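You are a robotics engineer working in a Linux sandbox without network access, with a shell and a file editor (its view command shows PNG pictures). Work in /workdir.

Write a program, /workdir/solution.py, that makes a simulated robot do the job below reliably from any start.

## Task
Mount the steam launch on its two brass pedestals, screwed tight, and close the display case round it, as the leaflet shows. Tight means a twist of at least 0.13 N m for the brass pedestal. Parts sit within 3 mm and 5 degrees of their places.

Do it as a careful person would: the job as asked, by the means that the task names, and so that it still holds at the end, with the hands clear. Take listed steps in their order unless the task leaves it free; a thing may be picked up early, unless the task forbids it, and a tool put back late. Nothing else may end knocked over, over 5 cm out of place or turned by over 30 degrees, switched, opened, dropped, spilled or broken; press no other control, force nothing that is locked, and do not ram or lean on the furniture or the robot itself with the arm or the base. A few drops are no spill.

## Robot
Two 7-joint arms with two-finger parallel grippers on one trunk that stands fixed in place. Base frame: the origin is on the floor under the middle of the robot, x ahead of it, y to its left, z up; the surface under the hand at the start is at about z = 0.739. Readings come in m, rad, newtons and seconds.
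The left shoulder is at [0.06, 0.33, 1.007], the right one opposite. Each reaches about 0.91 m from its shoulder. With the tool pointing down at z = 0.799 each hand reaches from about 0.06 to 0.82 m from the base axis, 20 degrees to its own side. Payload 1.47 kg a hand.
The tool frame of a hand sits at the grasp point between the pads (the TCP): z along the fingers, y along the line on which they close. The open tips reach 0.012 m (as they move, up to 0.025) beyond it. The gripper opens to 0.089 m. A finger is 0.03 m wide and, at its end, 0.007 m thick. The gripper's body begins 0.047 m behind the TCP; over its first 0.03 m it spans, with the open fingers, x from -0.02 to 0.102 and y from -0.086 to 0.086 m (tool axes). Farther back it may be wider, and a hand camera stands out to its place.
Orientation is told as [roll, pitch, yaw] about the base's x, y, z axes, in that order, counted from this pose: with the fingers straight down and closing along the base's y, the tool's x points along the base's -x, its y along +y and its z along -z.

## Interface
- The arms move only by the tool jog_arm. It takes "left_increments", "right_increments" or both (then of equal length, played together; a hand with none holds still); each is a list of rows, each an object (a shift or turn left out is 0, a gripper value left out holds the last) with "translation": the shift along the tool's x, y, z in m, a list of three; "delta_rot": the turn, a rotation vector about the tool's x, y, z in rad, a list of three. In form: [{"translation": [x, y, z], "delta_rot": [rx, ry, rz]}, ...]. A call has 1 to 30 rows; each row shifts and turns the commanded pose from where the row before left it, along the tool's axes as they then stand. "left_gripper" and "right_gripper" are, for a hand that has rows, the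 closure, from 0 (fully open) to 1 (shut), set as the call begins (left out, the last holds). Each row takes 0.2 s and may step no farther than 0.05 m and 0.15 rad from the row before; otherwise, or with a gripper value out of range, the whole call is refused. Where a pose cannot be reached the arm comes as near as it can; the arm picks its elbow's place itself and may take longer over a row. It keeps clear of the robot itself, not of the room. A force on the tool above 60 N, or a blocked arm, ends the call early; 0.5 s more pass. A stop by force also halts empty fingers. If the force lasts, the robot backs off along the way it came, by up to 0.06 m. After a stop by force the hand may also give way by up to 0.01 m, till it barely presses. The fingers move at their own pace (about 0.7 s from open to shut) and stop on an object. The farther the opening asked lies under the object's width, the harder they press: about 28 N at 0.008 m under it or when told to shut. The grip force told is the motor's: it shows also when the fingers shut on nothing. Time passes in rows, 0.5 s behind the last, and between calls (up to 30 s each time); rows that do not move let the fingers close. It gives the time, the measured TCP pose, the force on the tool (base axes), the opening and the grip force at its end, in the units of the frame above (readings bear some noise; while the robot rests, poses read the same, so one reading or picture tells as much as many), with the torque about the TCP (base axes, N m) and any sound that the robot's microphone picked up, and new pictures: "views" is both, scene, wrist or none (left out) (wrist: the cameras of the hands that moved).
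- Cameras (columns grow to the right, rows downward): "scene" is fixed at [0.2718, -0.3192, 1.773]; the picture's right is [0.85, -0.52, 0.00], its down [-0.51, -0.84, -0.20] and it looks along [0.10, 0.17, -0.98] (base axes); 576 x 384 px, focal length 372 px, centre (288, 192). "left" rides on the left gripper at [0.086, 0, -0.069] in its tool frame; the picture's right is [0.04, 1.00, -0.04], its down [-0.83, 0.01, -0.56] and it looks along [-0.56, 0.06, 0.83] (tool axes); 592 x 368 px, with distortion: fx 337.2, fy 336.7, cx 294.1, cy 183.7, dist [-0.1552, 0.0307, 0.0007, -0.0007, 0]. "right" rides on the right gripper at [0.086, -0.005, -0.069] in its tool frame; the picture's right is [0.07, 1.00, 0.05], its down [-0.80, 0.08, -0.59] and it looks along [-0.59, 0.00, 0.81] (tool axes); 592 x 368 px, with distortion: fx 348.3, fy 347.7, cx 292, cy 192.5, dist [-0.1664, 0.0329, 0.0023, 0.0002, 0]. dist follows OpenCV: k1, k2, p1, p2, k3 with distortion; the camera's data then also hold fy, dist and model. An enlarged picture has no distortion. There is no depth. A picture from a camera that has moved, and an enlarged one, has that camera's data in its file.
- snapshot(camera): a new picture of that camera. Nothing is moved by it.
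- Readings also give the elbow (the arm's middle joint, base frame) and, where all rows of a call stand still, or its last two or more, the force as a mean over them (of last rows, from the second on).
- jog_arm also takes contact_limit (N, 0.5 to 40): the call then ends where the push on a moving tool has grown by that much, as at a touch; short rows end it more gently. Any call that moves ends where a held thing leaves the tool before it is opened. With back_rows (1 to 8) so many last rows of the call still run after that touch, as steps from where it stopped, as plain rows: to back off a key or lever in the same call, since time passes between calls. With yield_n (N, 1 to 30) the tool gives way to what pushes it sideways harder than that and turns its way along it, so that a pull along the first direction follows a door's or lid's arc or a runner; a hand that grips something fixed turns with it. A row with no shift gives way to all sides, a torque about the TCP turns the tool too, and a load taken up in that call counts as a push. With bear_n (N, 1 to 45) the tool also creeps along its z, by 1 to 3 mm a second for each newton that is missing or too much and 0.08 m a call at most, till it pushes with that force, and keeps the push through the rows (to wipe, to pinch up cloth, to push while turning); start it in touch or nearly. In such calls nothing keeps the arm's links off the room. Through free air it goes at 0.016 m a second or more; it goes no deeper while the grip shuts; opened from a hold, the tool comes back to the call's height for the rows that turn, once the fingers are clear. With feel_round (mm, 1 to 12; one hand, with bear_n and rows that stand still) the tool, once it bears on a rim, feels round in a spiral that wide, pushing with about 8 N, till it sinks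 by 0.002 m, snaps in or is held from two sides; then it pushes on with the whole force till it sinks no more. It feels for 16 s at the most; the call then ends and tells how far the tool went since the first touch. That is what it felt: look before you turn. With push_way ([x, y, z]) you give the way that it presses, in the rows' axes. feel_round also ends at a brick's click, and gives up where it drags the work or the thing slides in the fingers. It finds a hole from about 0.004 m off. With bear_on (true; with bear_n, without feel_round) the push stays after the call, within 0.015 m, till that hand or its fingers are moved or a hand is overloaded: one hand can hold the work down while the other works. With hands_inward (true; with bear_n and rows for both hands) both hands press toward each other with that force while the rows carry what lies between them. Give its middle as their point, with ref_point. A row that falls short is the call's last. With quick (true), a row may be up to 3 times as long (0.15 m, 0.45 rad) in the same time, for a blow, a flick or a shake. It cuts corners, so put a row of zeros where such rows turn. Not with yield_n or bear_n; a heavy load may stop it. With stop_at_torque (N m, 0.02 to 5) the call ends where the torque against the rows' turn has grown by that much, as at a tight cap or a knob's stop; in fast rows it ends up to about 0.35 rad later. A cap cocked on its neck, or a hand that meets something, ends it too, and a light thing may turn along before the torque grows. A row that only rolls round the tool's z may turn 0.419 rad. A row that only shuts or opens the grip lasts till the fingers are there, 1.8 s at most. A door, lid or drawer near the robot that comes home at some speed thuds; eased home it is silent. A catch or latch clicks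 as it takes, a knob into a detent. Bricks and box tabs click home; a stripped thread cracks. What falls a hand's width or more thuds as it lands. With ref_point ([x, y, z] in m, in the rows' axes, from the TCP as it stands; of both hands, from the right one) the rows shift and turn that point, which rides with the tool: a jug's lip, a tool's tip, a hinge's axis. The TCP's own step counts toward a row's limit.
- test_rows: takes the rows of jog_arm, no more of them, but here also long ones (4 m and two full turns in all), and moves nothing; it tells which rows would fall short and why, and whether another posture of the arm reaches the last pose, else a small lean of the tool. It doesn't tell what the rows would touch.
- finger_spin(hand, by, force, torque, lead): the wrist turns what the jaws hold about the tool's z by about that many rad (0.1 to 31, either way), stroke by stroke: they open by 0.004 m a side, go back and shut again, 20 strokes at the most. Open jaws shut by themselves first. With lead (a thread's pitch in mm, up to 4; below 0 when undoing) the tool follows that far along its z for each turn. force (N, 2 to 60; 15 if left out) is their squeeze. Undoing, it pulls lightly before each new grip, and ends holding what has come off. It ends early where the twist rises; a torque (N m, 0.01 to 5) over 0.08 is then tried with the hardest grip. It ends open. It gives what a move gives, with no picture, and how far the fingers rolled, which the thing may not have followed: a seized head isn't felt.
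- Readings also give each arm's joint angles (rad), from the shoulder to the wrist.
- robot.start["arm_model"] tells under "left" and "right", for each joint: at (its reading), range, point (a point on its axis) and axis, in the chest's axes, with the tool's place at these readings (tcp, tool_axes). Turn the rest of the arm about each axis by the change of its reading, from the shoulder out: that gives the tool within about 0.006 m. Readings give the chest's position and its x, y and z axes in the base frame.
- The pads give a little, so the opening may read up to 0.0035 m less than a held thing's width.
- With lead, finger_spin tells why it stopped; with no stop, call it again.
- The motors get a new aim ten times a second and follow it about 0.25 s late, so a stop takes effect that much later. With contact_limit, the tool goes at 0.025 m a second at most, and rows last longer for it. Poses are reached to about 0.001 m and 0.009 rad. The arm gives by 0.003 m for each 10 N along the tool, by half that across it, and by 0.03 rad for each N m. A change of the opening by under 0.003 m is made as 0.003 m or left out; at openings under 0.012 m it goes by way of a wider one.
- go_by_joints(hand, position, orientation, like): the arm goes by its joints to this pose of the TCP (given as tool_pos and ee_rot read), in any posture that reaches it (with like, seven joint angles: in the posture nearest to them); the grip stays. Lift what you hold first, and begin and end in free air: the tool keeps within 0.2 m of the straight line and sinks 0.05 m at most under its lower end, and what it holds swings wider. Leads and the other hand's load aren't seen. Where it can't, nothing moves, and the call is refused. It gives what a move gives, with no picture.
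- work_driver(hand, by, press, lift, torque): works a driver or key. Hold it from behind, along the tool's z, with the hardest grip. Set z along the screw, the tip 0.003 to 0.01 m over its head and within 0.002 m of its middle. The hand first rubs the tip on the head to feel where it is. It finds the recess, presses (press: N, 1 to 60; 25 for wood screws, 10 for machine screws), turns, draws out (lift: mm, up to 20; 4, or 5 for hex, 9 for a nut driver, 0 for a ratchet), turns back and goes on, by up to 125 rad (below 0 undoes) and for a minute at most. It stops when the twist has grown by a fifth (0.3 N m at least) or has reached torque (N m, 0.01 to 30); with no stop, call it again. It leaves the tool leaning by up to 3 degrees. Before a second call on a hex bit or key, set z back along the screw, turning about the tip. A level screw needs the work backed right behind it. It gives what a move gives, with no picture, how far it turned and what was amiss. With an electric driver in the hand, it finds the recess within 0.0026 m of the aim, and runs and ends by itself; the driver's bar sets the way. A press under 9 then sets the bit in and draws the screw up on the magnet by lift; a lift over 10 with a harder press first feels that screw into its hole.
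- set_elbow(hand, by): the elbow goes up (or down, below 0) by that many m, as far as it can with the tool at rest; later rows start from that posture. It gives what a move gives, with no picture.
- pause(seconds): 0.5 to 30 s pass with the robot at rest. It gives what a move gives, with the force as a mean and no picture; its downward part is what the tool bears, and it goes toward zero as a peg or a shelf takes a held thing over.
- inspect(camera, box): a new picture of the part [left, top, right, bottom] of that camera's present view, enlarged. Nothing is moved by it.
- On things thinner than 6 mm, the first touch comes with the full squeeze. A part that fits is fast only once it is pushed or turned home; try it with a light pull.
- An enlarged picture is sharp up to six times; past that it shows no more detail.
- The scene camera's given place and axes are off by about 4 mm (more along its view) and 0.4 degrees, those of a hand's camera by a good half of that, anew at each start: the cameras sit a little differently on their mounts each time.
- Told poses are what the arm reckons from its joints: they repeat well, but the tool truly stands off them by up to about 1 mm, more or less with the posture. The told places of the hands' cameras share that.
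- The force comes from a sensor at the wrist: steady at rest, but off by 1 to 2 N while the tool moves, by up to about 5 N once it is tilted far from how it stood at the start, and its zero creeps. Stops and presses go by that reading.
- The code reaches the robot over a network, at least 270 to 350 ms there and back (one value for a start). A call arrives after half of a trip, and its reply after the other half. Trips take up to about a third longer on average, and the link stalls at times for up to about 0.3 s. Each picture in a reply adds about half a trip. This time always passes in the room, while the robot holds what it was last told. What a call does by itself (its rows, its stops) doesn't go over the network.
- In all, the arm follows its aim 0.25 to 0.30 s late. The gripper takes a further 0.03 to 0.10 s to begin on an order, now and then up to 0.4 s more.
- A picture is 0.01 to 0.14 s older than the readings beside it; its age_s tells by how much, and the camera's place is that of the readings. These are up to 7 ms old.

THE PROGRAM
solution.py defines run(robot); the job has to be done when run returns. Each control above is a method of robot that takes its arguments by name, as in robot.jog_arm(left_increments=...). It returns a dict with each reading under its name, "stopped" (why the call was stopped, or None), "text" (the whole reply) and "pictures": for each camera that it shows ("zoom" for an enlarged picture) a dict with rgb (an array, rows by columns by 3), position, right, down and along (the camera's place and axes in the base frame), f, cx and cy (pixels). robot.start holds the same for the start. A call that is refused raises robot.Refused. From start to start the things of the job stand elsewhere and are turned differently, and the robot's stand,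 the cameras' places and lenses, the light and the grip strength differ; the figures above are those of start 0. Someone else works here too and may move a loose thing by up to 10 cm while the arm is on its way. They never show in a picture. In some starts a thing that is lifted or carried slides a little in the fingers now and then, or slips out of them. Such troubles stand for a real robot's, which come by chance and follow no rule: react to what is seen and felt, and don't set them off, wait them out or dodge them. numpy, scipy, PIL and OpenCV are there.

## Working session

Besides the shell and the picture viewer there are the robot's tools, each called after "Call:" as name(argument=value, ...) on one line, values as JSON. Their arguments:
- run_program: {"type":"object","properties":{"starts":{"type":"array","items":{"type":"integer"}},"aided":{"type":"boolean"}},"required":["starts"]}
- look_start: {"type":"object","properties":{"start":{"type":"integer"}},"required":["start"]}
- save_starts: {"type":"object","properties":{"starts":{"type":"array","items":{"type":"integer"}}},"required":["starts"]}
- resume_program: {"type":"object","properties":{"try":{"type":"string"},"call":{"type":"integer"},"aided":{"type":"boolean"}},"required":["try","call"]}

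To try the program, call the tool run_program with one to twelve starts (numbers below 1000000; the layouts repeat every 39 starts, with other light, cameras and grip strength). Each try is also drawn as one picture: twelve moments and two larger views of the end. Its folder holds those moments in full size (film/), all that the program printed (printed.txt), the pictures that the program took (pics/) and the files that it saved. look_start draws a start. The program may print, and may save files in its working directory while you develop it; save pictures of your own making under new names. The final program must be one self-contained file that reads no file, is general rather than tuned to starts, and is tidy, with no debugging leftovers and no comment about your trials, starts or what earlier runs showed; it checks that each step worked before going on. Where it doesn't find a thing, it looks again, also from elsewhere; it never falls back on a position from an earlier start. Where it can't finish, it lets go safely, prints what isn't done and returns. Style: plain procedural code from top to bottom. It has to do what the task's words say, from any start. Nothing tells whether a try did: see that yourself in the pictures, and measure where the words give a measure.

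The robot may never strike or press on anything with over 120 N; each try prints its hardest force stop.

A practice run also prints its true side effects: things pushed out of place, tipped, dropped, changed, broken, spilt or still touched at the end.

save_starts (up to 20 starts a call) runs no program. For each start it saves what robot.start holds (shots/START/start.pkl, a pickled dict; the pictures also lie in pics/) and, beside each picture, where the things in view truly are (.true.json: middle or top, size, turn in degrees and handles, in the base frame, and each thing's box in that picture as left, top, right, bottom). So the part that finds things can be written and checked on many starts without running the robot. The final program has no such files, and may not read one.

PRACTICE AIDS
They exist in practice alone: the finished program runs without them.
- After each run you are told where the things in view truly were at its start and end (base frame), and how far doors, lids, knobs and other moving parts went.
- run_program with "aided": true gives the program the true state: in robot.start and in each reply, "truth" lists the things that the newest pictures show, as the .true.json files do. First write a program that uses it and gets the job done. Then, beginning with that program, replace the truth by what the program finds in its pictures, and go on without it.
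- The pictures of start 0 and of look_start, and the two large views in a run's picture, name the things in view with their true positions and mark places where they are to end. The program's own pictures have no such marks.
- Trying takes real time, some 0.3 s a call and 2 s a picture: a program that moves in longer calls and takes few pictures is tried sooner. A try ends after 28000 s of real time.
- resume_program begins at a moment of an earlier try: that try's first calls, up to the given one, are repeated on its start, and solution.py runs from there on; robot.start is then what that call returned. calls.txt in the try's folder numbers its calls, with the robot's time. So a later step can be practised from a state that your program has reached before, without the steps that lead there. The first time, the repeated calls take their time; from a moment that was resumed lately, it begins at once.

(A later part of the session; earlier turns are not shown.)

```bash
cd /workdir/dev && cat src/60_* src/65_*
```

```text
# ---------------------------------------------------------------- room to move

def other(hand):
    return HANDS[1 - HANDS.index(hand)]


def hand_balls(hand, width):
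    """Balls (x, y, z, radius) that fill the gripper and its camera, in the tool's frame."""
    gap, tip = width / 2 / MM, tip_length(width) / MM
    layers = ((3.5, 3.5, 3.5, 11.5, 5), (11, 4.5, 4.5, 10.5, 4), (20, 6, 6, 9, 3), (30, 8, 8, 7, 2),
              (43, 15, 14, 3, 2), (60, 21, 20, 0, 1))
    balls = [(x, side * (gap + out), tip - back, radius) for back, out, radius, span, count in layers
             for x in np.linspace(-span, span, count) for side in (-1, 1)]
    balls += [(0, side * y, z, radius) for side in (-1, 1)
              for y, z, radius in ((gap / 2 + 33, tip - 85, 20), (10, -67, 21), (28, -67, 21), (22, -92, 33))]
    balls += [(-48, -9, -90, 17), (-48, 9, -90, 17), (-46, 0, -108, 23)]
    balls += [(0, 0, -125, 42), (0, 0, -165, 45), (0, 0, -205, 48), (0, 0, -247, 50)]
    camera = carry(known["mount"][hand], -0.015 * Z) / MM
    return MM * np.array(balls + [(*camera, 26), (*(camera + (35, 0, -130)) / 2, 13)])


def arm_balls(hand, tools, width, elbow, wrist):
    """Centres of the balls that fill hand and arm at each tool pose, and their radii."""
    balls = hand_balls(hand, width)
    centres = np.einsum("nij,kj->nki", tools[:, :3, :3], balls[:, :3]) + tools[:, None, :3, 3]
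    hinge = unit(np.cross(wrist - tools[:, :3, 3], tools[:, :3, 2]))
    crank = elbow + 0.075 * unit(np.cross(wrist - elbow, Z))
    links = [wrist + 0.05 * hinge, wrist - 0.05 * hinge, crank, *np.linspace(wrist, elbow, 5)]
    return np.concatenate([centres, np.stack(links, 1)], 1), np.r_[balls[:, 3], 0.058, 0.058, 0.09, [0.065] * 5]


def distance_to(points, things):
    """About how far each point is from the nearest of the things."""
    nearest = np.full(points.shape[:-1], 1.0)
    for shape, frame in things:
        local = carry(inverse(frame), points) / known["size"]
        for solid in shape:
            corners = solid["rings"].reshape(-1, 3)
            beyond = np.maximum(corners.min(0) - local, local - corners.max(0))
            away = np.linalg.norm(np.maximum(beyond, 0), axis=-1) + np.minimum(beyond.max(-1), 0)
            near = away < 0.02 + 0.15 * np.ptp(corners, axis=0).max()
            if near.any():
                closer = np.min([(local[near] @ p[:, :3].T + p[:, 3]).max(1) for p in solid["pieces"]], 0)
                away[near] = np.maximum(away[near], closer)
            nearest = np.minimum(nearest, away)
    return nearest


def outline_points(name):
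    """Points along the edges of the box round a part, in its frame."""
    corners = corners_of(name)
    axes = [np.linspace(low, high, int((high - low) / 0.03) + 2) for low, high in zip(corners.min(0), corners.max(0))]
    return np.stack(np.meshgrid(*axes), -1).reshape(-1, 3)


def room(hand, tools, width, ignore=(), load=None, parked=True):
    """For each tool pose, the gap between the arm (and the load's points, in the tool's frame) and all else.

    The other arm counts as parked, or as where it is now.
    """
    tools = np.reshape(tools, (-1, 4, 4))
    centres, radii = arm_balls(hand, tools, width, *postures(hand, tools)[2:])
    if load is not None:
        centres = np.concatenate([np.einsum("nij,kj->nki", tools[:, :3, :3], load) + tools[:, None, :3, 3], centres], 1)
        radii = np.r_[np.zeros(len(load)), radii]
    things = things_but(*ignore, *known["held"].get(hand, ())[:1]) + surroundings()
    gaps = distance_to(centres, things)
    for side, girth, count in ((hand, 0.11, -8), (other(hand), 0.14, None)):
        column = centres[:, :count] - shoulder_of(side)
        column[..., 2] = np.maximum(column[..., 2], 0)
        gaps[:, :count] = np.minimum(gaps[:, :count], np.linalg.norm(column, axis=-1) - girth)
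    if not parked or other(hand) in known["parked"]:
        joints = (postures(other(hand), known["parked"][other(hand)])[0][0] if parked else joints_of(other(hand)))
        elbow, wrist, tool = arm_at(other(hand), joints)
        theirs, their_radii = arm_balls(other(hand), tool[None], opening(other(hand)), elbow[None], wrist[None])
        between_arms = cdist(centres.reshape(-1, 3), theirs[0, -30:]) - their_radii[-30:]
        gaps = np.minimum(gaps, between_arms.min(1).reshape(gaps.shape) - 0.03)
    return (gaps - radii).min(1)


def ease(hand, tools):
    """For each tool pose, how well the arm reaches it: under 0 not at all, 1 with all to spare."""
    joints, spare, _, wrist = postures(hand, tools)
    out = np.linalg.norm((wrist - shoulder_of(hand))[:, :2], axis=1)
    return np.min([(spare - 0.004) / 0.04, (out - 0.12) / 0.1, (3.08 - joints[:, 3]) / 0.4,
                   (2.0 - np.abs(joints[:, 0])) / 0.3, (1.9 - np.abs(joints[:, 4])) / 0.4,
                   (joints[:, 5] - 0.3) / 0.3, (2.7 - joints[:, 5]) / 0.3,
                   (3.02 - np.abs(joints[:, 6])) / 0.2, np.ones(len(spare))], 0)


def load_points(hand):
    if hand not in known["held"]:
        return None
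    name, grip = known["held"][hand]
    return carry(grip, outline_points(name))


def within_reach(hand, tools):
    """The tool poses, drawn in level toward the shoulder where the arm would be stretched."""
    tools = np.array(tools).reshape(-1, 4, 4)
    for _ in range(3):
        _, spare, _, wrist = postures(hand, tools)
        inward = unit(shoulder_of(hand) - wrist) * (1, 1, 0)
        tools[:, :3, 3] += inward * (np.maximum(0.006 - spare, 0) / np.maximum(np.sum(inward ** 2, 1), 0.1))[:, None]
    return tools


def swings(hand, goal):
    """Ways to the goal that turn the tool as the joints would: with the TCP going straight, if it can, and round.

    What can roll is brought away from the table's edge before it is turned.
    """
    start, first, last = known["aim"][hand], joints_of(hand), postures(hand, goal)[0][0]
    count = int(np.abs(last - first).max() / 0.12 + apart(start, goal)[0] / 0.06) + 2
    curved = np.array([start, *(arm_at(hand, joints)[2] for joints in np.linspace(first, last, count)[1:-1]), goal])
    straight = curved.copy()
    shares = np.linspace(0, 1, count)
    if known["held"].get(hand, [""])[0] in PEDESTALS:
        shares = np.minimum(np.arange(count) / (1 + apart(start, goal)[0] // 0.06), 1)
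    straight[:, :3, 3] = start[:3, 3] + np.outer(shares, (goal - start)[:3, 3])
    for swing, height in product((straight, curved), min(start[2, 3], goal[2, 3]) + np.arange(0, 0.33, 0.025)):
        corners = within_reach(hand, [raised(frame, max(0, height - frame[2, 3])) for frame in swing])
        jump = np.abs(np.diff(postures(hand, corners)[0], axis=0)).max()
        if swing is curved or (ease(hand, corners).min() > 0 and jump < 0.3):
            corners = [start, *corners, goal]
            yield [frame for a, b in zip(corners, corners[1:]) if sum(apart(a, b)) > 1e-6
                   for frame in line(a, b, 0.02)] or [goal]


def way_to(hand, goal, width):
    """Poses that lead to the goal: up, across and down, no higher than needed. None if there is no free way."""
    start, load = known["aim"][hand], load_points(hand)
    ends = room(hand, [start, goal], width, load=load, parked=False)
    least, best = 0.03, None
    for path in swings(hand, goal):
        places = np.array(path)[:, :3, 3]
        wanted = np.min([gap - 0.003 + 0.1 * np.linalg.norm((places - end[:3, 3])[:, :2], axis=1)
                         for gap, end in zip(ends, (start, goal))], 0)
        gaps = room(hand, path, width, load=load, parked=False)
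        lack = np.max(np.minimum(wanted, 0.03) - gaps)
        if lack < least - 0.001 and gaps.min() > min(0, ends.min() - 0.003):
            least, best = lack, thinned(start, path) + [goal]
        if least <= 0:
            break
    return best


def thinned(start, path):
    """As few poses of the path as make rows of an allowed length."""
    kept = [start]
    for frame, following in zip(path, path[1:]):
        distance, angle = apart(kept[-1], following)
        if distance > 0.042 or angle > 0.14 or angle_between(frame[:3, 3] - kept[-1][:3, 3],
                                                               following[:3, 3] - frame[:3, 3]) > 0.6:
            kept.append(frame)
    return kept[1:] + path[-1:]


def raise_elbow(hand, slack):
    """Bring the arm back to its upright posture if it has drifted and the tool has room to sway."""
    tool, joints, reading = tool_pose(hand), joints_of(hand), known["reading"]
    wanted, _, elbow, _ = (part[0] for part in postures(hand, tool))
    wanted = joints + wrap(wanted - joints)
    sway = apart(arm_at(hand, joints)[2], arm_at(hand, (joints + wanted) / 2)[2])
    drifted = np.linalg.norm(elbow - reading[hand + "_elbow"]) > slack or abs(joints[2]) > 0.6
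    if drifted and room(hand, tool, opening(hand), load=load_points(hand), parked=False) > np.dot(sway, (1, 0.1)) + 0.003:
        act("go_by_joints", hand=hand, position=reading[hand + "_tool_pos"], orientation=reading[hand + "_ee_rot"],
            like=wanted.tolist())
        known["aim"][hand] = tool_pose(hand)
        print("   elbow", hand, joints.round(2), joints_of(hand).round(2), mm(sway), rel(tool, tool_pose(hand)))  # DEV


def rise_clear(hand, width):
    """Go up till the hand, opened that wide, and its load are clear of everything."""
    heights = np.arange(0, 0.2, 0.01)
    tools = [raised(known["aim"][hand], height) for height in heights]
    if first := np.argmax(room(hand, tools, width, load=load_points(hand), parked=False) > 0.008):
        lift(hand, heights[first])


def travel(hand, goal, width=None):
    """Go to the goal through free air, in stages so short that the elbow can't drift to the wall or the table."""
    if width and width > opening(hand) + 0.003:
        rise_clear(hand, width)
    path = way_to(hand, goal, width or opening(hand))
    if not path:
        raise Trouble(f"the {hand} hand finds no free way")
    joints, _, elbows, wrists = postures(hand, [known["aim"][hand], *path])
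    elbows, wrists = carry(inverse(known["at"]["board"]), [elbows, wrists])
    slack = np.clip(np.minimum(elbows[1:, 1] + WALL * MM - 0.15, wrists[1:, 2] - 0.12), 0.025, 0.2)
    drift = np.cumsum(np.abs(np.diff(joints, axis=0)) @ (0.1, 0, 0, 0, 0.02, 0, 0.03) / slack)
    for stage in np.split(np.arange(len(path)), np.flatnonzero(np.diff(drift // 1)) + 1):
        raise_elbow(hand, slack[stage[0]:].min() / 2)
        if not follow(hand, [path[i] for i in stage], width):
            raise Trouble(f"the {hand} hand was stopped on its way")
    steady(hand, 0.85)


def is_parked(hand):
    return known["parked"].get(hand) is known["aim"][hand]


def park(hand):
    """Put the hand aside, as far out as the room allows; with a load, over where it took that."""
    if hand in known["held"]:
        travel(hand, known["lifted"])
    elif not is_parked(hand):
        side = 1 if hand == "left" else -1
        options = np.array([(out, yaw) for out in np.arange(-0.3, 0.8, 0.1) for yaw in np.arange(0, 6.2, 0.3)])
        poses = [shift(shoulder_of(hand) + 0.31 * level(side * out) + 0.06 * Z) @ turn(yaw * Z)
                 @ pose(TOOL_DOWN, (0, 0, 0)) for out, yaw in options]
        merit = (options[:, 0] + 2 * ease(hand, poses) - 0.3 * effort(hand, poses)
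                 + 100 * np.minimum(room(hand, poses, FULL_OPENING), 0.05))
        travel(hand, poses[np.argmax(merit)])
        known["parked"][hand] = known["aim"][hand]


def effort(hand, tools):
    """How far the joint that turns most has to go to each tool pose."""
    return np.abs(postures(hand, tools)[0] - joints_of(hand)).max(1)


def viewing_pose(hand, target, way, slant, distance):
    """The tool pose whose camera looks at the target, heading that way and slanting off the vertical."""
    along = np.sin(slant) * level(way) - np.cos(slant) * Z
    right = level(way + np.pi / 2)
    eye = pose(np.transpose([right, np.cross(along, right), along]), target - distance * along)
    return eye @ turn(-0.1 * X) @ inverse(known["mount"][hand])


def share_in_sight(hand, tool, name, points):
    """How many of a part's points no other thing hides from the hand's camera at that tool pose."""
    view = {"told": tool @ known["mount"][hand], "camera": hand}
    return 1 - np.mean(np.any([behind(view, points, *thing) for thing in things_but(name)], 0))


def best_view(hand, name, points, distance, slant, ways=(), unlike=()):
    """The tool pose and heading of a free view of the points, near one of the ways; None if there is none."""
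    points = np.reshape(points, (-1, 3))
    headings = np.arange(0, 6.2, np.pi / 12) + sum(ways[:1])
    options = np.array([(way, max(slant + more, 0.05), distance + farther) for way in headings
                        for more in (0, -0.2, 0.2, 0.4) for farther in (0, 0.05, 0.12, 0.2)])
    poses = np.array([viewing_pose(hand, points.mean(0), *option) for option in options])
    easy = ease(hand, poses)
    usable = np.flatnonzero((easy > 0.1) & (room(hand, poses, FULL_OPENING, parked=False) > 0.025))
    if not len(usable):
        return None
    options, poses = options[usable], poses[usable]
    cost = 0.12 * effort(hand, poses) - 0.3 * easy[usable] + 1.5 * np.abs(options[:, 1] - slant) + 4 * options[:, 2]
    if ways:
        cost += np.abs(wrap(options[:, :1] - ways)).min(1)
    for earlier in unlike:
        cost += 1.5 * np.maximum(0, 1.4 - np.abs(wrap(options[:, 0] - earlier)))
    for i in np.argsort(cost)[:40]:
        cost[i] -= 3 * share_in_sight(hand, poses[i], name, points)
    return next(((poses[i], options[i, 0]) for i in np.argsort(cost)[:40:3] if way_to(hand, poses[i], opening(hand))),
                None)


def go_to_see(hand, name, *wishes, **more):
    """Bring the hand's camera, or else the other one, to its best view. Gives that hand and the view's heading."""
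    for looker in (hand, other(hand)):
        if looker not in known["held"]:
            park(other(looker))
            if view := best_view(looker, name, *wishes, **more):
                travel(looker, view[0], FULL_OPENING)
                return looker, view[1]
    known["lost"].add(name)
    raise Trouble(f"there is no view of the {name}")


# ---------------------------------------------------------------- choosing grips

def tips_at(point, along, across, width):
    """The tool pose with the finger tips at the point, pointing along and closing across."""
    return pose(np.transpose([np.cross(across, along), across, along]), point - tip_length(width) * along)


def both_ways(point, along, across, width, play, cost):
    """A grip, with the camera on either side: the tool in the part's frame before and after the fingers shut."""
    return [{"tool": tool, "shut": tool, "across": across, "width": width, "wedge": 0, "open": width + play,
             "cost": cost} for tool in (tips_at(point, along, side * across, width) for side in (-1, 1))]


def foot_width():
    return sized(2 * FOOT_RADIUS * np.cos(np.pi / 12))


def foot_grips():
    """On the flats of an upright pedestal's foot, from above."""
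    return [grip for flat in np.arange(6) * np.pi / 6
            for grip in both_ways(3 * MM * Z, -Z, level(flat), foot_width(), 0.011, 0)]


def upper_flat(frame):
    return level(np.round(heading(frame[2, :3]) / FLAT) * FLAT)


def side_grips(frame):
    """On the flats of a lying pedestal's foot; it swings square to fingers that come a little askew."""
    up, grips = upper_flat(frame), []
    for lean, skew in product((0.35, 0.17, 0, -0.17), (0, -0.2, 0.2)):
        back = np.cos(lean) * up + np.sin(lean) * Z
        tips = (2.8 * MM - foot_width() / 2 + 0.015 * abs(np.sin(lean))) * up + (0.015 * np.cos(lean) - 0.5 * MM) * Z
        grips += [dict(grip, tool=turn_about(0.005 * Z, skew * up) @ grip["tool"])
                  for grip in both_ways(tips, -back, np.cross(Z, up), foot_width(), 0.011, 3 * abs(skew))]
    return grips


def any_grips(frame):
    """Any way to get hold of a pedestal: on two flats or end to end, with any part of the finger tips."""
    up, grips = frame[2, :3], []
    pinches = [(level(i * FLAT), foot_width(), FOOT_HEIGHT / 2) for i in range(6)]
    for across, width, height in pinches + [(Z, sized(PEDESTAL_HEIGHT), PEDESTAL_HEIGHT / 2)]:
        if abs(across @ up) < 0.6:
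            aside = unit(np.cross(across, up))
            for lean, off, depth in product(np.linspace(-1, 1, 11), (0, -0.01, 0.01), (0.002, 0.005, 0.009)):
                along = np.sin(lean) * aside + np.cos(lean) * np.cross(across, aside)
                grips += both_ways(sized(height) * Z + depth * along + off * np.cross(across, along), along, across,
                                   width, 0.009, abs(lean) / 2 + abs(across @ up) + 30 * abs(off) + 0.002 / depth)
    return grips


def launch_grips(most_roll=60):
    """Across the hull from above, or over the ends of the cabin's roof from any side."""
    grips = []
    for x, pitch in product((-3, -18, 12), (0, -0.25, 0.25, -0.5, 0.5)):
        along = np.sin(pitch) * X - np.cos(pitch) * Z
        grips += both_ways(sized((x, 0, DECK)) + 0.014 * along, along, Y, sized(BEAM), 0.014,
                           abs(x + 3) / 60 + abs(pitch))
    for roll in np.radians(np.arange(-most_roll, most_roll + 1, 10)):
        back, edge = np.sin(roll) * Y + np.cos(roll) * Z, np.cos(roll) * Y - np.sin(roll) * Z
        slope = np.tan(np.clip(abs(roll), 1e-6, 1.5))
        corner = (sized((-39.8, 0, 48.1)) + 2 * MM * Z
                  + np.sign(roll) * np.clip(3.7 * (1 / slope - slope), -3, 15) * MM * Y)
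        grips += both_ways(corner - np.sign(roll) * 0.015 * edge, -back, X, sized(49), 0.008, 1 + abs(roll))
    return grips


def keel_grips():
    """On the keel and the cabin's roof of a launch that lies on its side."""
    grips = []
    for side, lean in product((-1, 1), (0, -0.3, 0.3)):
        along = np.sin(lean) * X + side * np.cos(lean) * Y
        grips += both_ways(sized((-22, 0, (KEEL + ROOF) / 2)) + 0.008 * along, along, Z, sized(ROOF - KEEL), 0.01,
                           2.5 + abs(lean))
    return grips


def edge_grips(point, outward, lean, depth, cost):
    """On a pane's edge, leaning in the pane's plane."""
    along = np.sin(lean) * np.cross(Y, outward) - np.cos(lean) * outward
    return both_ways(point + depth * (1 - 0.35 * abs(lean)) * along, along, Y, sized(PANE_THICKNESS), 0.013,
                     cost + 12 * abs(point[0]) + abs(lean))


def pane_grips(name):
    """On the top edge of a standing pane. A fallen one is taken by any edge, with a finger scooping under it."""
    half, height = sized((PANE_LENGTH[kind_of(name)] / 2, PANE_HEIGHT))
    edges = [(height * Z + share * half * X, Z) for share in (0, -0.3, 0.3, -0.6, 0.6)]
    if known["at"][name][2, 2] > 0.99:
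        return [grip for edge in edges for lean in np.linspace(-0.8, 0.8, 9) for grip in edge_grips(*edge, lean, 0.028, 0)]
    edges += [(height * Z + side * (half - 0.01) * X, Z) for side in (-1, 1)]
    edges += [(share * height * Z + side * half * X, side * X) for side in (-1, 1) for share in (0.6, 0.85)]
    grips = []
    for (point, outward), flip, lean, depth, scoop in product(edges, (np.eye(4), flipped(np.eye(4))),
                                                              np.linspace(-0.8, 0.8, 5), (0.025, 0.015, 0.009),
                                                              (0, 0.25, 0.5, 0.7, 0.9)):
        upper = np.copysign(1, (known["at"][name] @ flip)[2, 1]) * Y
        wedge = round((depth * np.cos(lean) + 0.012 * abs(lean)) * np.tan(scoop) / 0.004) * 0.004
        tilt = flip @ turn_about(point, scoop * np.cross(outward, upper)) @ shift((wedge / 2 + 0.007 * scoop) * upper)
        grips += [dict(grip, tool=tilt @ grip["tool"], wedge=wedge + 0.004 * scoop, open=grip["open"] + wedge)
                  for grip in edge_grips(point, outward, lean, depth, 2.5 * scoop + 0.025 / depth - 1)]
    return grips


def knob_grips():
    grips = []
    for yaw in np.arange(12) * np.pi / 12:
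        for lean in (0, -0.25, 0.25, -0.5, 0.5):
            along = np.sin(lean) * level(yaw) - np.cos(lean) * Z
            grips += both_ways(sized(26.2) * Z + (0.009 - 0.005 * abs(lean)) * along, along, level(yaw + np.pi / 2),
                               sized(2 * KNOB_RADIUS), 0.014, 1.5 * abs(lean) + 0.3 * abs(np.cos(yaw)))
    return grips


def way_out(frame, grip):
    """The direction from which the fingers come to a part: from above, as far as the gripped faces allow."""
    across = frame[:3, :3] @ grip["across"]
    way = Z - abs(across[2]) * (frame @ grip["tool"])[:3, 2]
    return unit(way - way @ across * across)


def merit_of(hand, tools, width, ignore=(), rise=0.04, ups=Z):
    """How good it is to come down from the rise to each tool pose: 0 at best, under -50 if it can't be done."""
    tools = np.reshape(tools, (-1, 4, 4))
    easy = np.minimum(ease(hand, tools), ease(hand, raised(tools, rise, ups)))
    merit = np.full(len(tools), -100.0)
    free, ups = easy > 0, np.broadcast_to(ups, (len(tools), 3))
    for height in np.unique(np.minimum((0, 0.015, 0.04, 0.07), rise)):
        free[free] = room(hand, raised(tools, height, ups)[free], width, ignore) > 0.5 * MM
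    gaps = room(hand, raised(tools, 0.008, ups)[free], width, ignore)
    merit[free] = 100 * np.minimum(gaps - 0.01, 0) - 2 * (1 - easy[free]) ** 3
    for failed in known["failed"]:
        merit -= 1.5 * np.exp(-np.sum(((tools - failed) * (1, 1, 2, 30)) ** 2, (1, 2)))
    return merit


def plan_carry(name, grips, goals, rise=0.04, costs=0):
    """The best hand and grip, and their merit, for taking the part to one of the goals; None if there is no way."""
    frame, plans = known["at"][name], []
    tools, shut, widths, prices = (np.array([grip[key] for grip in grips]) for key in ("tool", "shut", "open", "cost"))
    tools, ups = frame @ tools, np.array([way_out(frame, grip) for grip in grips])
    for hand, width in product(HANDS, np.unique(widths)):
        chosen = np.flatnonzero(widths == width)
        chosen = chosen[room(hand, tools[chosen], width) > -0.002]
        merit = merit_of(hand, tools[chosen], width, [name], ups=ups[chosen]) - prices[chosen]
        chosen, merit = chosen[merit > -50], merit[merit > -50]
        if len(chosen) and len(goals):
            placing = merit_of(hand, np.array(goals)[:, None] @ shut[chosen], width, [name], rise)
            merit += np.max(placing.reshape(len(goals), -1) - np.reshape(costs, (-1, 1)), 0)
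        if np.any(merit > -50):
            plans.append((hand, grips[chosen[merit.argmax()]], merit.max()))
    print("   plan", name, [(p[0], round(float(p[2]), 2), round(float(p[1]["cost"]), 2)) for p in sorted(plans, key=lambda plan: -plan[2])[:3]])  # DEV
    return max(plans, key=lambda plan: plan[2], default=None)


def plan_launch(name):
    return plan_carry(name, launch_grips(), [launch_goal()], 0.1)


def plan_pane(name, sides, costs=0):
    return plan_carry(name, pane_grips(name), slot_frames(name, sides), sized(POST_TOP - FLOOR) + 0.015, costs)


def plan_lid(name):
    return plan_carry(name, knob_grips(), lid_goals(), 0.035)
```

```bash
cd /workdir/dev && cat src/70_* src/80_* src/81_*
```

```text
# ---------------------------------------------------------------- finding the parts

def hunt_on_board(name, views, reach=1.0, yaws=(-3.5, 3.5), rolls=None, heights=None, pitch=0.0):
    """The frame in which a part most likely rests on or beside the board, within reach of where it was."""
    board = known["at"]["board"]
    x, y, _ = carry(inverse(board), middle_of(name if name in known["at"] else "board"))
    roll = {"launch": 2.2, "pedestal": 1.85}.get(kind_of(name), 0)
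    low, high = zip(np.clip((x - reach, x + reach), -0.25, 0.3), np.clip((y - reach, y + reach), -0.55, 0.45),
                    heights or ((-0.014, 0.026) if roll else (-0.002, 0.006)), yaws, (-pitch, pitch),
                    rolls or (-roll, roll))
    frame = hunt(name, views, board, low, high, 5000 if reach < 0.05 else 36000 if roll or pitch else 10000)
    if reach > 0.05: print("   hunt", name, round(known["score"], 2), mm(carry(inverse(board), frame[:3, 3])).round(), frame[2, 2].round(2))  # DEV
    if name == "base":
        frame[2, 3] = board[2, 3]
        frame = frame @ turn(np.pi * Z * (frame[:3, 0] @ known["at"].get(name, frame)[:3, 0] < 0))
    return frame


def look_round(hand, name, points, distance, slants, margin=None):
    """Pictures of the points from different sides; enlarged ones, if a margin is given."""
    ways, views = [], []
    for slant in slants:
        hand, way = go_to_see(hand, name, points, distance, slant, unlike=ways)
        ways.append(way)
        views.append(close_up(hand, points, margin) if margin else snapshot(hand))
    return views


def nearer_hand(point):
    return "left" if point[1] > 0 else "right"


def find_board():
    """Look down from in front of both shoulders and find the board. Gives the pictures."""
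    height = TABLE_HEIGHT + BOARD_THICKNESS * MM
    views = []
    bounds = (0.35, -0.25, TABLE_HEIGHT, -0.4, 0, 0), (0.65, 0.3, TABLE_HEIGHT, 0.4, 0, 0)
    known["at"]["board"] = shift((0.45, 0.1, height))
    for hand, side in zip(HANDS, (1, -1)):
        raise_elbow(hand, 0.02)
        travel(hand, viewing_pose(hand, np.array([0.54, side * 0.26, height]), np.pi, 0.15, 0.46), FULL_OPENING)
        views.append(snapshot(hand))
    board = hunt("board", views, np.eye(4), *bounds, 4000)
    known["at"]["board"], support = fit("board", board, views, 0.012, LEVEL, 0.03)
    print("board", rel(board, known["at"]["board"]), support, known["size"])  # DEV
    if support < 0.5:
        raise Trouble("the board is not to be found")
    return views


def overview(swerve=0.0):
    """A picture of each half of the board, from above."""
    board, views = known["at"]["board"], []
    for hand, side in zip(HANDS, (1, -1)):
        way = heading(-board[:3, 0]) + side * swerve
        point = spot(board, (-70 + 60 * abs(swerve), side * (130 + 60 * abs(swerve)), 0))
        views.append(snapshot(go_to_see(hand, "board", point, 0.42, 0.2, ways=[way])[0]))
    return views


def place_roughly(names, views):
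    for name in names:
        frames = [hunt_on_board(name, views)]
        if name in known["taken"] and name not in PEDESTALS:
            frames += [hunt_on_board(name, views, 0.15, rolls=rolls, heights=heights, pitch=0.6) for rolls, heights in
                       (((-3, 0.2), (-0.014, 0.05)), ((-0.2, 3), (-0.014, 0.05)), ((-0.5, 0.5), (0.05, 0.145)))]
        frame, support = frames[0], 0
        if name not in PEDESTALS:
            freedom = LOOSE if name == "launch" or name in known["taken"] else SLIDING
            frame, support = max((fit(name, one, views, 0.005, freedom) for one in frames), key=lambda found: found[1])
            print("   rough", name, round(support, 2), err(name, frame))  # DEV
        known["at"][name] = frame if support > 0.6 else frames[0]


def touch_floor(hand):
    """The height at which the base stands, as the finger tips find it on its floor; None if they can't get there."""
    floor = spot(known["at"]["base"], (0, 0, FLOOR))
    tools = [tips_at(floor + 0.008 * Z, -Z, level(yaw), 0) for yaw in np.arange(0, 6.2, 0.3)]
    merit = merit_of(hand, tools, 0.03, rise=0.13) - 0.05 * effort(hand, tools)
    if merit.max() < -50:
        return None
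    travel(hand, raised(tools[merit.argmax()], 0.13), 0)
    if not glance(hand, "base", (1e-6,) * 6):
        raise Trouble("the base has moved")
    glide(hand, raised(tools[merit.argmax()], 0.012))
    lower(hand, 0.035, 2.5)
    height = carry(tool_pose(hand), tip_length(0) * Z)[2] - sized(FLOOR)
    lift(hand, 0.13, 0.03)
    return height


def study_base(hand):
    """Look closely at the base and touch it. Gives its frame, the pictures and its height by touch."""
    before = known["at"]["base"]
    views = look_round(hand, "base", carry(before, outline_points("base")), 0.36, (0.4,), 0.005)
    for end in (1, -1):
        tops = spot(before, [(end * POST_X, side * POST_Y, POST_TOP) for side in (-1, 1)])
        views += look_round(hand, "base", tops, 0.17, (0.7, 0.3), 0.015)
    base, support = fit("base", before, views, 0.005, LEVEL, 0.02, [hand])
    print("calib", hand, round(support, 2), round(known["size"], 4), mm(known["fix"][hand]), rel(before, base))  # DEV
    if support < 0.7:
        raise Trouble("the base has moved")
    known["at"]["base"] = base
    return base, views, touch_floor(hand)


def calibrate(near_hand):
    """Measure the base with both hands, and with it the parts' size and the hands' cameras."""
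    studies = {hand: study_base(hand) for hand in (other(near_hand), near_hand)}
    for hand, (base, views, height) in studies.items():
        base[2, 3] = known["at"]["board"][2, 3] = height or studies[near_hand][2] or base[2, 3]
        known["at"]["base"] = fit("base", base, views, 0.002, SLIDING, 0.02, [hand])[0]
        print("touch", height, round(known["size"], 4), mm(known["fix"][hand]), err("base", known["at"]["base"]))  # DEV


def find_plate(hand):
    """Turn the base's frame so that the name plate lies on its -y side."""
    base = known["at"]["base"]
    if base[0, 1] < 0:
        base = base @ turn(np.pi * Z)
    plate, wood = (spot(base, [(i * x, -61, z) for x in xs for i in (-1, 1) for z in (13, 15, 17)])
                   for xs in (range(2, 36, 3), range(60, 110, 4)))
    hand, _ = go_to_see(hand, "name plate", plate - 0.003 * base[:3, 1], 0.22, 0.8, ways=[heading(base[:3, 1])])
    view = close_up(hand, wood)
    redness = tints(view)[..., 0]
    contrast = np.median(sample(redness, project(view, wood))) - np.median(sample(redness, project(view, plate)))
    print("plate", contrast)  # DEV
    known["at"]["base"] = base if contrast > 0.12 else base @ turn(np.pi * Z)


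def find_panes():
    board, views = known["at"]["board"], []
    for way, slant in ((0.6, 0.4), (1.57, 0.5), (2.6, 0.4)):
        hand, _ = go_to_see("left", "rack", spot(board, (20, 250, 70)), 0.3, slant, ways=[way + heading(board[:3, 0])])
        views.append(snapshot(hand))
    for name in RACK:
        known["at"][name], support = hunt_pane(name, views, rack_slot(name))
        print("  ", name, round(support, 2), err(name, known["at"][name]))  # DEV
    offsets = [carry(inverse(rack_slot(name)), middle_of(name))[1] for name in RACK]
    known["at"]["board"] = board @ shift(np.clip(np.median(offsets), -0.004, 0.004) * Y)
    print("   rack", mm(offsets), [bool(racked(name)) for name in RACK])  # DEV


def search_pane(name, near):
    """Look all round a point for a pane: in the case's grooves, where it was taken, or fallen in any way."""
    views = look_round(nearer_hand(near), name, near, 0.38, (0.2, 0.55, 0.55, 0.55))
    base, support = fit("base", known["at"]["base"], views, 0.003, SLIDING)
    if support > 0.6:
        known["at"]["base"] = base
    maps = [edge_map(view) * unexplained(view, name) for view in views]
    for frame in slot_frames(name, free_sides(name))[::2]:
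        print("   slot", edge_scores(pane_outlines(name, frame), views, maps, 20).round(2))  # DEV
        if edge_scores(pane_outlines(name, frame), views, maps, 20)[2] > 0.5:
            return frame
    frame = hunt_pane(name, views, known["taken"].get(name, rack_slot(name)), near)[0]
    print("   search", known["scores"], err(name, frame))  # DEV
    return frame


def survey():
    """Find all parts, and correct the hands' cameras."""
    views = find_board() + overview()
    known["at"]["board"] = fit("board", known["at"]["board"], views, 0.008, LEVEL, 0.03)[0]
    place_roughly(("base", "lid", "launch"), views)
    known["at"]["base"] = fit("base", known["at"]["base"], views, 0.006, LEVEL, 0.02)[0]
    known["at"].update({name: rack_slot(name) for name in RACK})
    hand = nearer_hand(middle_of("base"))
    calibrate(hand)
    known["at"]["board"] = fit("board", known["at"]["board"], views, 0.004, SLIDING)[0]
    place_roughly(("lid", "launch", *PEDESTALS), views)
    find_plate(hand)
    find_panes()


def guesses(name, views):
    """Frames from which to start fitting a part: as it was, or going by its colours near there."""
    yield known["at"][name]
    if name in PEDESTALS:
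        standing = [(0, (0, 0.05), (0, 0.002)), (0, (0, 0.05)), (0, (3.09, 3.14))]
        for yaw, *bounds in [*standing, *product(np.arange(4) * np.pi / 2, [(1.3, 1.85)])]:
            frame = hunt_on_board(name, views, 0.025, (yaw, yaw + np.pi / 2), *bounds)
            yield from (frame @ turn(spin * Z) for spin in np.arange(3) * FLAT / 3)
    else:
        yield from (hunt_on_board(name, views, 0.025, (yaw, yaw + 3.5)) for yaw in (0, 2, 4))


def agreement(name, frame, views):
    """The share of a part's edges that the views show, each view being allowed a small error of its own."""
    return np.mean([fit(name, frame, [view], MM, (MM,) * 3 + (0.01,) * 3)[1] for view in views])


def measure(hand, name):
    """Look at a loose part from two sides. True if it is near where it was thought to be."""
    distance = {"pedestal": 0.17, "launch": 0.24}.get(kind_of(name), 0.3)
    views = look_round(hand, name, carry(known["at"][name], outline_points(name)), distance, (0.3, 0.6), 0.02)
    if name in RACK:
        fits = [hunt_pane(name, views, known["at"][name])]
    elif name in PEDESTALS:
        fits = [fit(name, frame, views, 0.0015, LOOSE) for frame in guesses(name, views)]
        fits = [(frame, max(support, 0.25 * support + 0.75 * agreement(name, frame, views))) for frame, support in fits]
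    else:
        fits = [fit(name, frame, views, 0.004, SLIDING if name == "base" else LOOSE) for frame in guesses(name, views)]
    frame, support = max(fits, key=lambda found: found[1])
    print("measure", name, hand, round(support, 2), err(name, frame), frame[2, 2].round(3))  # DEV
    if seen := support > (0.7 if name in RACK else 0.64):
        known["at"][name] = frame
        rear = carry(inverse(known["at"]["board"]) @ frame, corners_of(name))[:, 0].max()
        known["leaflet"] = np.clip(rear + 0.006 - sized(LEAFLET), known["leaflet"], 0.1)
    return seen


def find(hand, name):
    """Measure a loose part; if it is no longer where it was, search the table from ever other sides."""
    before, near = known["at"][name], np.r_[middle_of(name)[:2], known["at"]["board"][2, 3] + 0.03]
    for stray in (0, 0.05, 0.1):
        if name in known["lost"]:
            known["at"][name] = before
            if name in RACK:
                known["at"][name] = search_pane(name, near + stray * level(CHANCE.uniform(0, 2 * np.pi)))
            else:
                place_roughly([name], overview(CHANCE.uniform(-0.3, 0.3)) + overview(CHANCE.uniform(0.8, 1.5)))
            hand = nearer_hand(middle_of(name))
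        known["lost"].add(name)
        if (name in RACK and slots_of(name)) or measure(hand, name):
            known["lost"].remove(name)
            return
    known["at"][name] = before
    raise Trouble(f"the {name} is not to be found")


def glance(hand, name, *freedoms, least=0.5):
    """From where the hand is, check and correct a part's frame. False if the part isn't there.

    A later freedom counts only if it accounts for clearly more edges than the one before.
    """
    view = close_up(hand, carry(known["at"][name], outline_points(name)))
    fits = [fit(name, known["at"][name], [view], 0.002, freedom) for freedom in freedoms]
    frame, support = fits[np.argmax([found[1] - 0.15 * i for i, found in enumerate(fits)])]
    print("   glance", name, [round(float(f[1]), 2) for f in fits], rel(known["at"][name], frame), err(name, frame))  # DEV
    if support > least:
        known["at"][name] = frame
    return support > least




# ---------------------------------------------------------------- taking and placing

def holder(name):
    return next((hand for hand, held in known["held"].items() if held[0] == name), None)


def tool_for(hand, frame):
    """The tool pose that brings the held part to the frame."""
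    return frame @ inverse(known["held"][hand][1])


def bottom_of(name, frame):
    return carry(frame, corners_of(name))[:, 2].min()


def take(hand, name, grip):
    """Come down on the part and grip it."""
    park(other(hand))
    frame = known["at"][name]
    tool, up = frame @ grip["tool"], way_out(frame, grip)
    depths = (carry(frame, corners_of(name)) - carry(tool, tip_length(grip["open"]) * Z)) @ up
    rise = depths.max() + np.abs(up @ tool[:3, :2]) @ (0.015, grip["open"] / 2) + 0.012
    travel(hand, raised(tool, rise, up), grip["open"])
    freedom = np.r_[0.002 * np.abs(grip["across"]) + (0.02 if name in RACK else 0.2) * MM, 1e-4, 1e-4, 1e-4]
    in_sight = share_in_sight(hand, tool_pose(hand), name, carry(frame, outline_points(name))) > 0.4
    if in_sight and not glance(hand, name, freedom, least=0.4):
        known["failed"].append(tool)
        known["lost"].add(name)
        raise Trouble(f"the {name} has moved")
    tool = known["at"][name] @ grip["tool"]
    glide(hand, raised(tool, rise - 0.006, up))
    if lower(hand, rise - 0.006, 4, up=up) or over(tool_pose(hand), tool, up) < 0.003:
        set_fingers(hand, 0)
    print("   grip", name, hand, mm(opening(hand)), mm(grip["width"]), mm(grip["wedge"]), rel(tool, tool_pose(hand)), force(hand))  # DEV
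    if abs(opening(hand) - grip["width"] - grip["wedge"] / 2) > 0.0015 + 0.1 * grip["width"] + grip["wedge"] / 2:
        known["failed"].append(tool)
        set_fingers(hand, grip["open"])
        move(hand, raised(tool, rise, up), 0.012)
        raise Trouble(f"the fingers did not get hold of the {name}")
    pinch = inverse(tool_pose(hand)) @ tool @ shift(0.015 * Z)
    square = shift(-pinch[1, 3] * Y) @ turn_about(pinch[:3, 3], np.cross(pinch[:3, 1], Y))
    known["held"][hand] = name, square @ pinch @ inverse(grip["shut"] @ shift(0.015 * Z))
    known["width"], known["taken"][name] = grip["width"], known["at"][name]
    known["mounted"].pop(name, None)


def lift_off(hand, height=0.03):
    """Raise the part that was just gripped, first drawing it out from under anything that overhangs it."""
    name, grip = known["held"][hand]
    start, frame = known["aim"][hand], known["taken"][name]
    points = place(frame, SKINS[kind_of(name)][0][:250])

    def snag(draw):
        steps = np.r_[np.linspace(0 * draw, draw, 4), draw + np.outer(np.arange(0.01, 0.11, 0.01), Z)]
        gaps = np.minimum(distance_to(points + steps[:, None], things_but(name, "board")).min(1),
                          room(hand, shift(steps) @ start, opening(hand)))
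        return np.sum(np.maximum(min(gaps[0], 0) - 0.003 - gaps, 0)) + 0.02 * np.linalg.norm(draw)

    if snag(0 * Z):
        draw = min((reach * (level(way) + 0.15 * Z) for reach in (0, 0.015, 0.035, 0.07)
                    for way in np.arange(0, 6.2, 0.4)), key=snag)
        print("   draw", mm(draw), snag(0 * Z), snag(draw))  # DEV
        move(hand, shift(draw) @ start, 0.005, contact_limit=12)
    sag = max(0, bottom_of(name, frame) - bottom_of(name, start @ grip))
    lift(hand, height + sag, 0.008 if name in RACK else 0.012)
    known["lifted"] = known["aim"][hand]


def fetch(name, make_plan, rearrange):
    """Find the part and grip it as planned, rearranging it for as long as there is no plan. Gives the hand."""
    for _ in range(4):
        if name not in known["mounted"]:
            find((make_plan(name) or [nearer_hand(middle_of(name))])[0], name)
        if plan := make_plan(name):
            take(plan[0], name, plan[1])
            return plan[0]
        if not rearrange(name):
            break
    raise Trouble(f"there is no way to carry the {name}")


def bring(hand, tool):
    park(other(hand))
    travel(hand, within_reach(hand, tool)[0])


def look_in_hand(hand, freedom=LOOSE, view=None):
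    """Measure how the held part sits in the fingers: it may have slid down or swung between them."""
    name = known["held"][hand][0]
    before, tool = known["at"][name], tool_pose(hand)
    view = view or close_up(hand, carry(raised(before, -0.003), outline_points(name)), 0.012)
    stride = 0.002 if name in PEDESTALS else 0.004
    swings = np.arange(0, 0.4, 2 * stride / np.ptp(corners_of(name), axis=0).max())
    frame, support = before, 0
    for swing, drop in product(np.outer(swings, (1, -1)).ravel()[1:], stride * np.arange(7)):
        guess = turn_about(carry(tool, 0.015 * Z), swing * tool[:3, 1]) @ raised(before, -drop)
        fitted = fit(name, guess, [view], 0.45 * stride, freedom)
        if fitted[1] > support + 0.02:
            frame, support = fitted
        if support > (0.7 if swing else 0.92):
            break
    print("   in hand", name, round(support, 2), rel(before, frame), err(name, frame))  # DEV
    if support < 0.55:
        raise Trouble(f"the {name} does not sit in the fingers as it should")
    known["at"][name], known["held"][hand] = frame, (name, inverse(tool) @ frame)


def come_to_watch(hand):
    """A hand's own camera sees its pane only edge on, so the other hand comes to look at its face, if it can."""
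    name = known["held"][hand][0]
    frame = known["at"][name]
    points = np.concatenate([carry(raised(frame, height), outline_points(name)) for height in (0, -0.04)])
    stand = best_view(other(hand), name, points, 0.28, 0.9, ways=[heading(side * frame[:3, 1]) for side in (-1, 1)])
    print("   watch", stand and (round(stand[1], 2), stand[0][:3, 3].round(2)))  # DEV
    if stand:
        travel(other(hand), stand[0], FULL_OPENING)


def watch_pane(hand):
    """Measure, against the posts in the other hand's picture, how the pane sits in the fingers."""
    if not is_parked(other(hand)):
        name = known["held"][hand][0]
        view = close_up(other(hand), carry(raised(known["at"][name], -0.02), outline_points(name)), 0.04)
        base, support = fit("base", known["at"]["base"], [view], 0.002, (0.002,) * 3 + (0.004,) * 3)
        print("   watch base", round(support, 2), rel(known["at"]["base"], base))  # DEV
        if support > 0.55:
            view["told"] = known["at"]["base"] @ inverse(base) @ view["told"]
        look_in_hand(hand, (0.01, 1e-5, 0.01, 1e-5, 0.2, 1e-5), view)


def check_base(hand):
    before = known["at"]["base"]
    if not glance(hand, "base", CREEPING, SLIDING):
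        find(other(hand), "base")
        park(other(hand))
    if np.any(np.greater(apart(before, known["at"]["base"]), (0.01, 0.07))):
        raise Trouble("the base has moved")


def let_go(hand, play, rise):
    relieve(hand)
    del known["held"][hand]
    set_fingers(hand, opening(hand) + play)
    glide(hand, raised(known["aim"][hand], rise), 0.02)


def handiest(hand, goals, rise, costs=0):
    """Which of the frames the hand can best bring its part to."""
    tools = tool_for(hand, np.array(goals))
    return np.argmax(merit_of(hand, tools, opening(hand) + 0.012, rise=rise) - costs - 0.03 * effort(hand, tools))


def confirm(hand, name, goal):
    """Look whether a part that was let go sits at its goal in the case. Of a pane, only the upper rim shows well."""
    seat = inverse(known["at"]["base"]) @ goal
    known["at"][name] = goal
    views = look_round(hand, name, carry(goal, outline_points(name)), 0.28, (0.35, 0.65), 0.03)
    base, base_support = fit("base", known["at"]["base"], views, 0.003, LEVEL)
    part, freedom = (kind_of(name) + " rim", (0.002, 0.002, 0.01, 1e-5, 0.02, 0.1)) if name in RACK else (name, LOOSE)
    known["at"][name], support = fit(part, base @ seat, views, 0.0015, freedom)
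    print("confirm", name, round(base_support, 2), round(support, 2), rel(base @ seat, known["at"][name]))  # DEV
    known["lost"] |= {thing for thing, seen in (("base", base_support), (name, support)) if seen < 0.5}
    if known["lost"] & {"base", name} or not sits_at(name, base @ seat):
        raise Trouble(f"the {name} does not sit in its place")
    base[2, 3] = known["at"]["base"][2, 3]
    known["at"].update({"base": base, name: base @ seat})
    known["mounted"][name] = seat


def height_over(name, goal):
    return over(known["at"][name], goal)


def feel_in(hand, goal, depth, offsets, look=look_in_hand):
    """Lower the held part from just over the depth above its goal till it enters, trying each offset (mm, mm, rad).

    A part that catches at one end swings in the fingers with hardly any force, so it is looked at each time.
    """
    name = known["held"][hand][0]
    look(hand)
    for x, y, yaw in offsets:
        mouth = raised(goal @ nudge((x * MM, y * MM, 0, 0, 0, yaw)), depth)
        glide(hand, raised(tool_for(hand, mouth), 0.005), 0.01)
        print("   over", rel(mouth, known["at"][name]))  # DEV
        lower(hand, 0.015, 4)
        look(hand)
        print("   feel", (x, y, yaw), rel(raised(goal, depth), known["at"][name]), force(hand), known["reading"][hand + "_wrist_torque"])  # DEV
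        if height_over(name, mouth) < -min(0.006, 0.55 * depth) and apart(mouth, known["at"][name])[1] < 0.04:
            return
        glide(hand, raised(known["aim"][hand], mouth[2, 3] + 0.007 - bottom_of(name, known["at"][name])), 0.01)
    raise Trouble(f"the {name} does not go in")




# ---------------------------------------------------------------- putting parts aside

def open_places(name, attitudes, prices=(0, 0)):
    """Frames in which the part would rest free on the board in one of the attitudes, and their costs.

    The best lie far from the table's edge, and within reach both of the hand that brings and of the one that mounts.
    """
    board, places, costs = known["at"]["board"], [], []
    obstacles = things_but(name, "board") + [(SHAPES["board"][1:], board)]
    spots = spot(board, [(x, y, 1) for x in range(-120, 121, 20) for y in range(-320, 321, 20)])
    ends = [middle_of(name), seat_of(name) if name in PEDESTALS else middle_of("base")]
    spare = np.min([postures(nearer_hand(end), pose(TOOL_DOWN, spots + 0.06 * Z))[1] for end in ends], 0)
    flaws = np.maximum(0, -0.04 - carry(inverse(board), spots)[:, 0]) + 8 * np.maximum(0, 0.02 - spare)
    merit = np.minimum(distance_to(spots + 0.003 * Z, obstacles), 0.07) - 0.05 * cdist(spots, ends).sum(1) - 0.3 * flaws
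    for _ in range(9):
        best = merit.argmax()
        merit[np.linalg.norm(spots - spots[best], axis=1) < 0.05] = -1
        for (attitude, price), yaw in product(zip(attitudes, prices), np.arange(12) * np.pi / 6):
            frame = resting(name, (turn(yaw * Z) @ attitude)[None, :3, :3], spots[[best]])[0]
            if distance_to(carry(frame, outline_points(name)), obstacles).min() > 0.012:
                places.append(frame)
                costs.append(price + 3 * np.linalg.norm(spots[best] - ends[0]) + 12 * flaws[best])
    return np.array(places), np.array(costs)


def set_down(hand, goals, costs=0):
    """Set the held part down in the handiest of the frames; for a pane, these are in the rack."""
    name = known["held"][hand][0]
    goal = goals[handiest(hand, goals, 0.04, costs)]
    bring(hand, raised(tool_for(hand, goal), 0.02 if name in PEDESTALS else 0.04))
    if name in RACK:
        with suppress(Trouble):
            come_to_watch(hand)
            watch_pane(hand)
        feel_in(hand, goal, sized(RACK_DEPTH), [(0, y, 0) for y in (0, 1, -1, 2, -2, 3, -3)], lambda _: None)
    lower(hand, height_over(name, goal) + 0.008, 2.5)
    print("   down", goal[2, 2].round(2), rel(goal, known["at"][name]), force(hand))  # DEV
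    let_go(hand, 0.012, 0.05)


def put_back(hand):
    name = known["held"][hand][0]
    set_down(hand, rack_frames(name) if name in RACK else [known["taken"][name]])


def relay(name, grips, goals, costs=0):
    """Take the part to one of the frames. False if there is no way."""
    if plan := len(goals) and plan_carry(name, grips, goals, costs=costs):
        take(plan[0], name, plan[1])
        lift_off(plan[0])
        set_down(plan[0], goals, costs)
    return bool(plan)


def stand_up(name):
    """Lean a lying pedestal on its foot's rim so that it drops upright; failing that, lay it in the open."""
    frame = known["at"][name]
    leaning = [turn(tilt * np.cross(upper_flat(frame), Z)) for tilt in (0.25, 0.4, 0.55)]
    if abs(frame[2, 2]) < 0.5 and relay(name, side_grips(frame), *open_places(name, leaning, (0.5, 0.8, 1.1))):
        return True
    toppling = [turn(2.4 * level(way)) for way in (0, 4 * FLAT)]
    return relay(name, any_grips(frame), *open_places(name, toppling if frame[2, 2] < -0.7 else [frame]))


def lay_out_launch(name):
    """Lay the launch on its side where it can be taken to its pedestals."""
    frame = known["at"][name]
    places, costs = open_places(name, [turn(np.copysign(1.1, frame[2, 1]) * X)])
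    for i, candidate in enumerate(places):
        known["at"][name] = candidate
        costs[i] -= (plan_launch(name) or (0, 0, -20))[2]
    known["at"][name] = frame
    return relay(name, launch_grips(100) + keel_grips(), places, costs)


def rack_pane(name):
    return relay(name, pane_grips(name), rack_frames(name))
```

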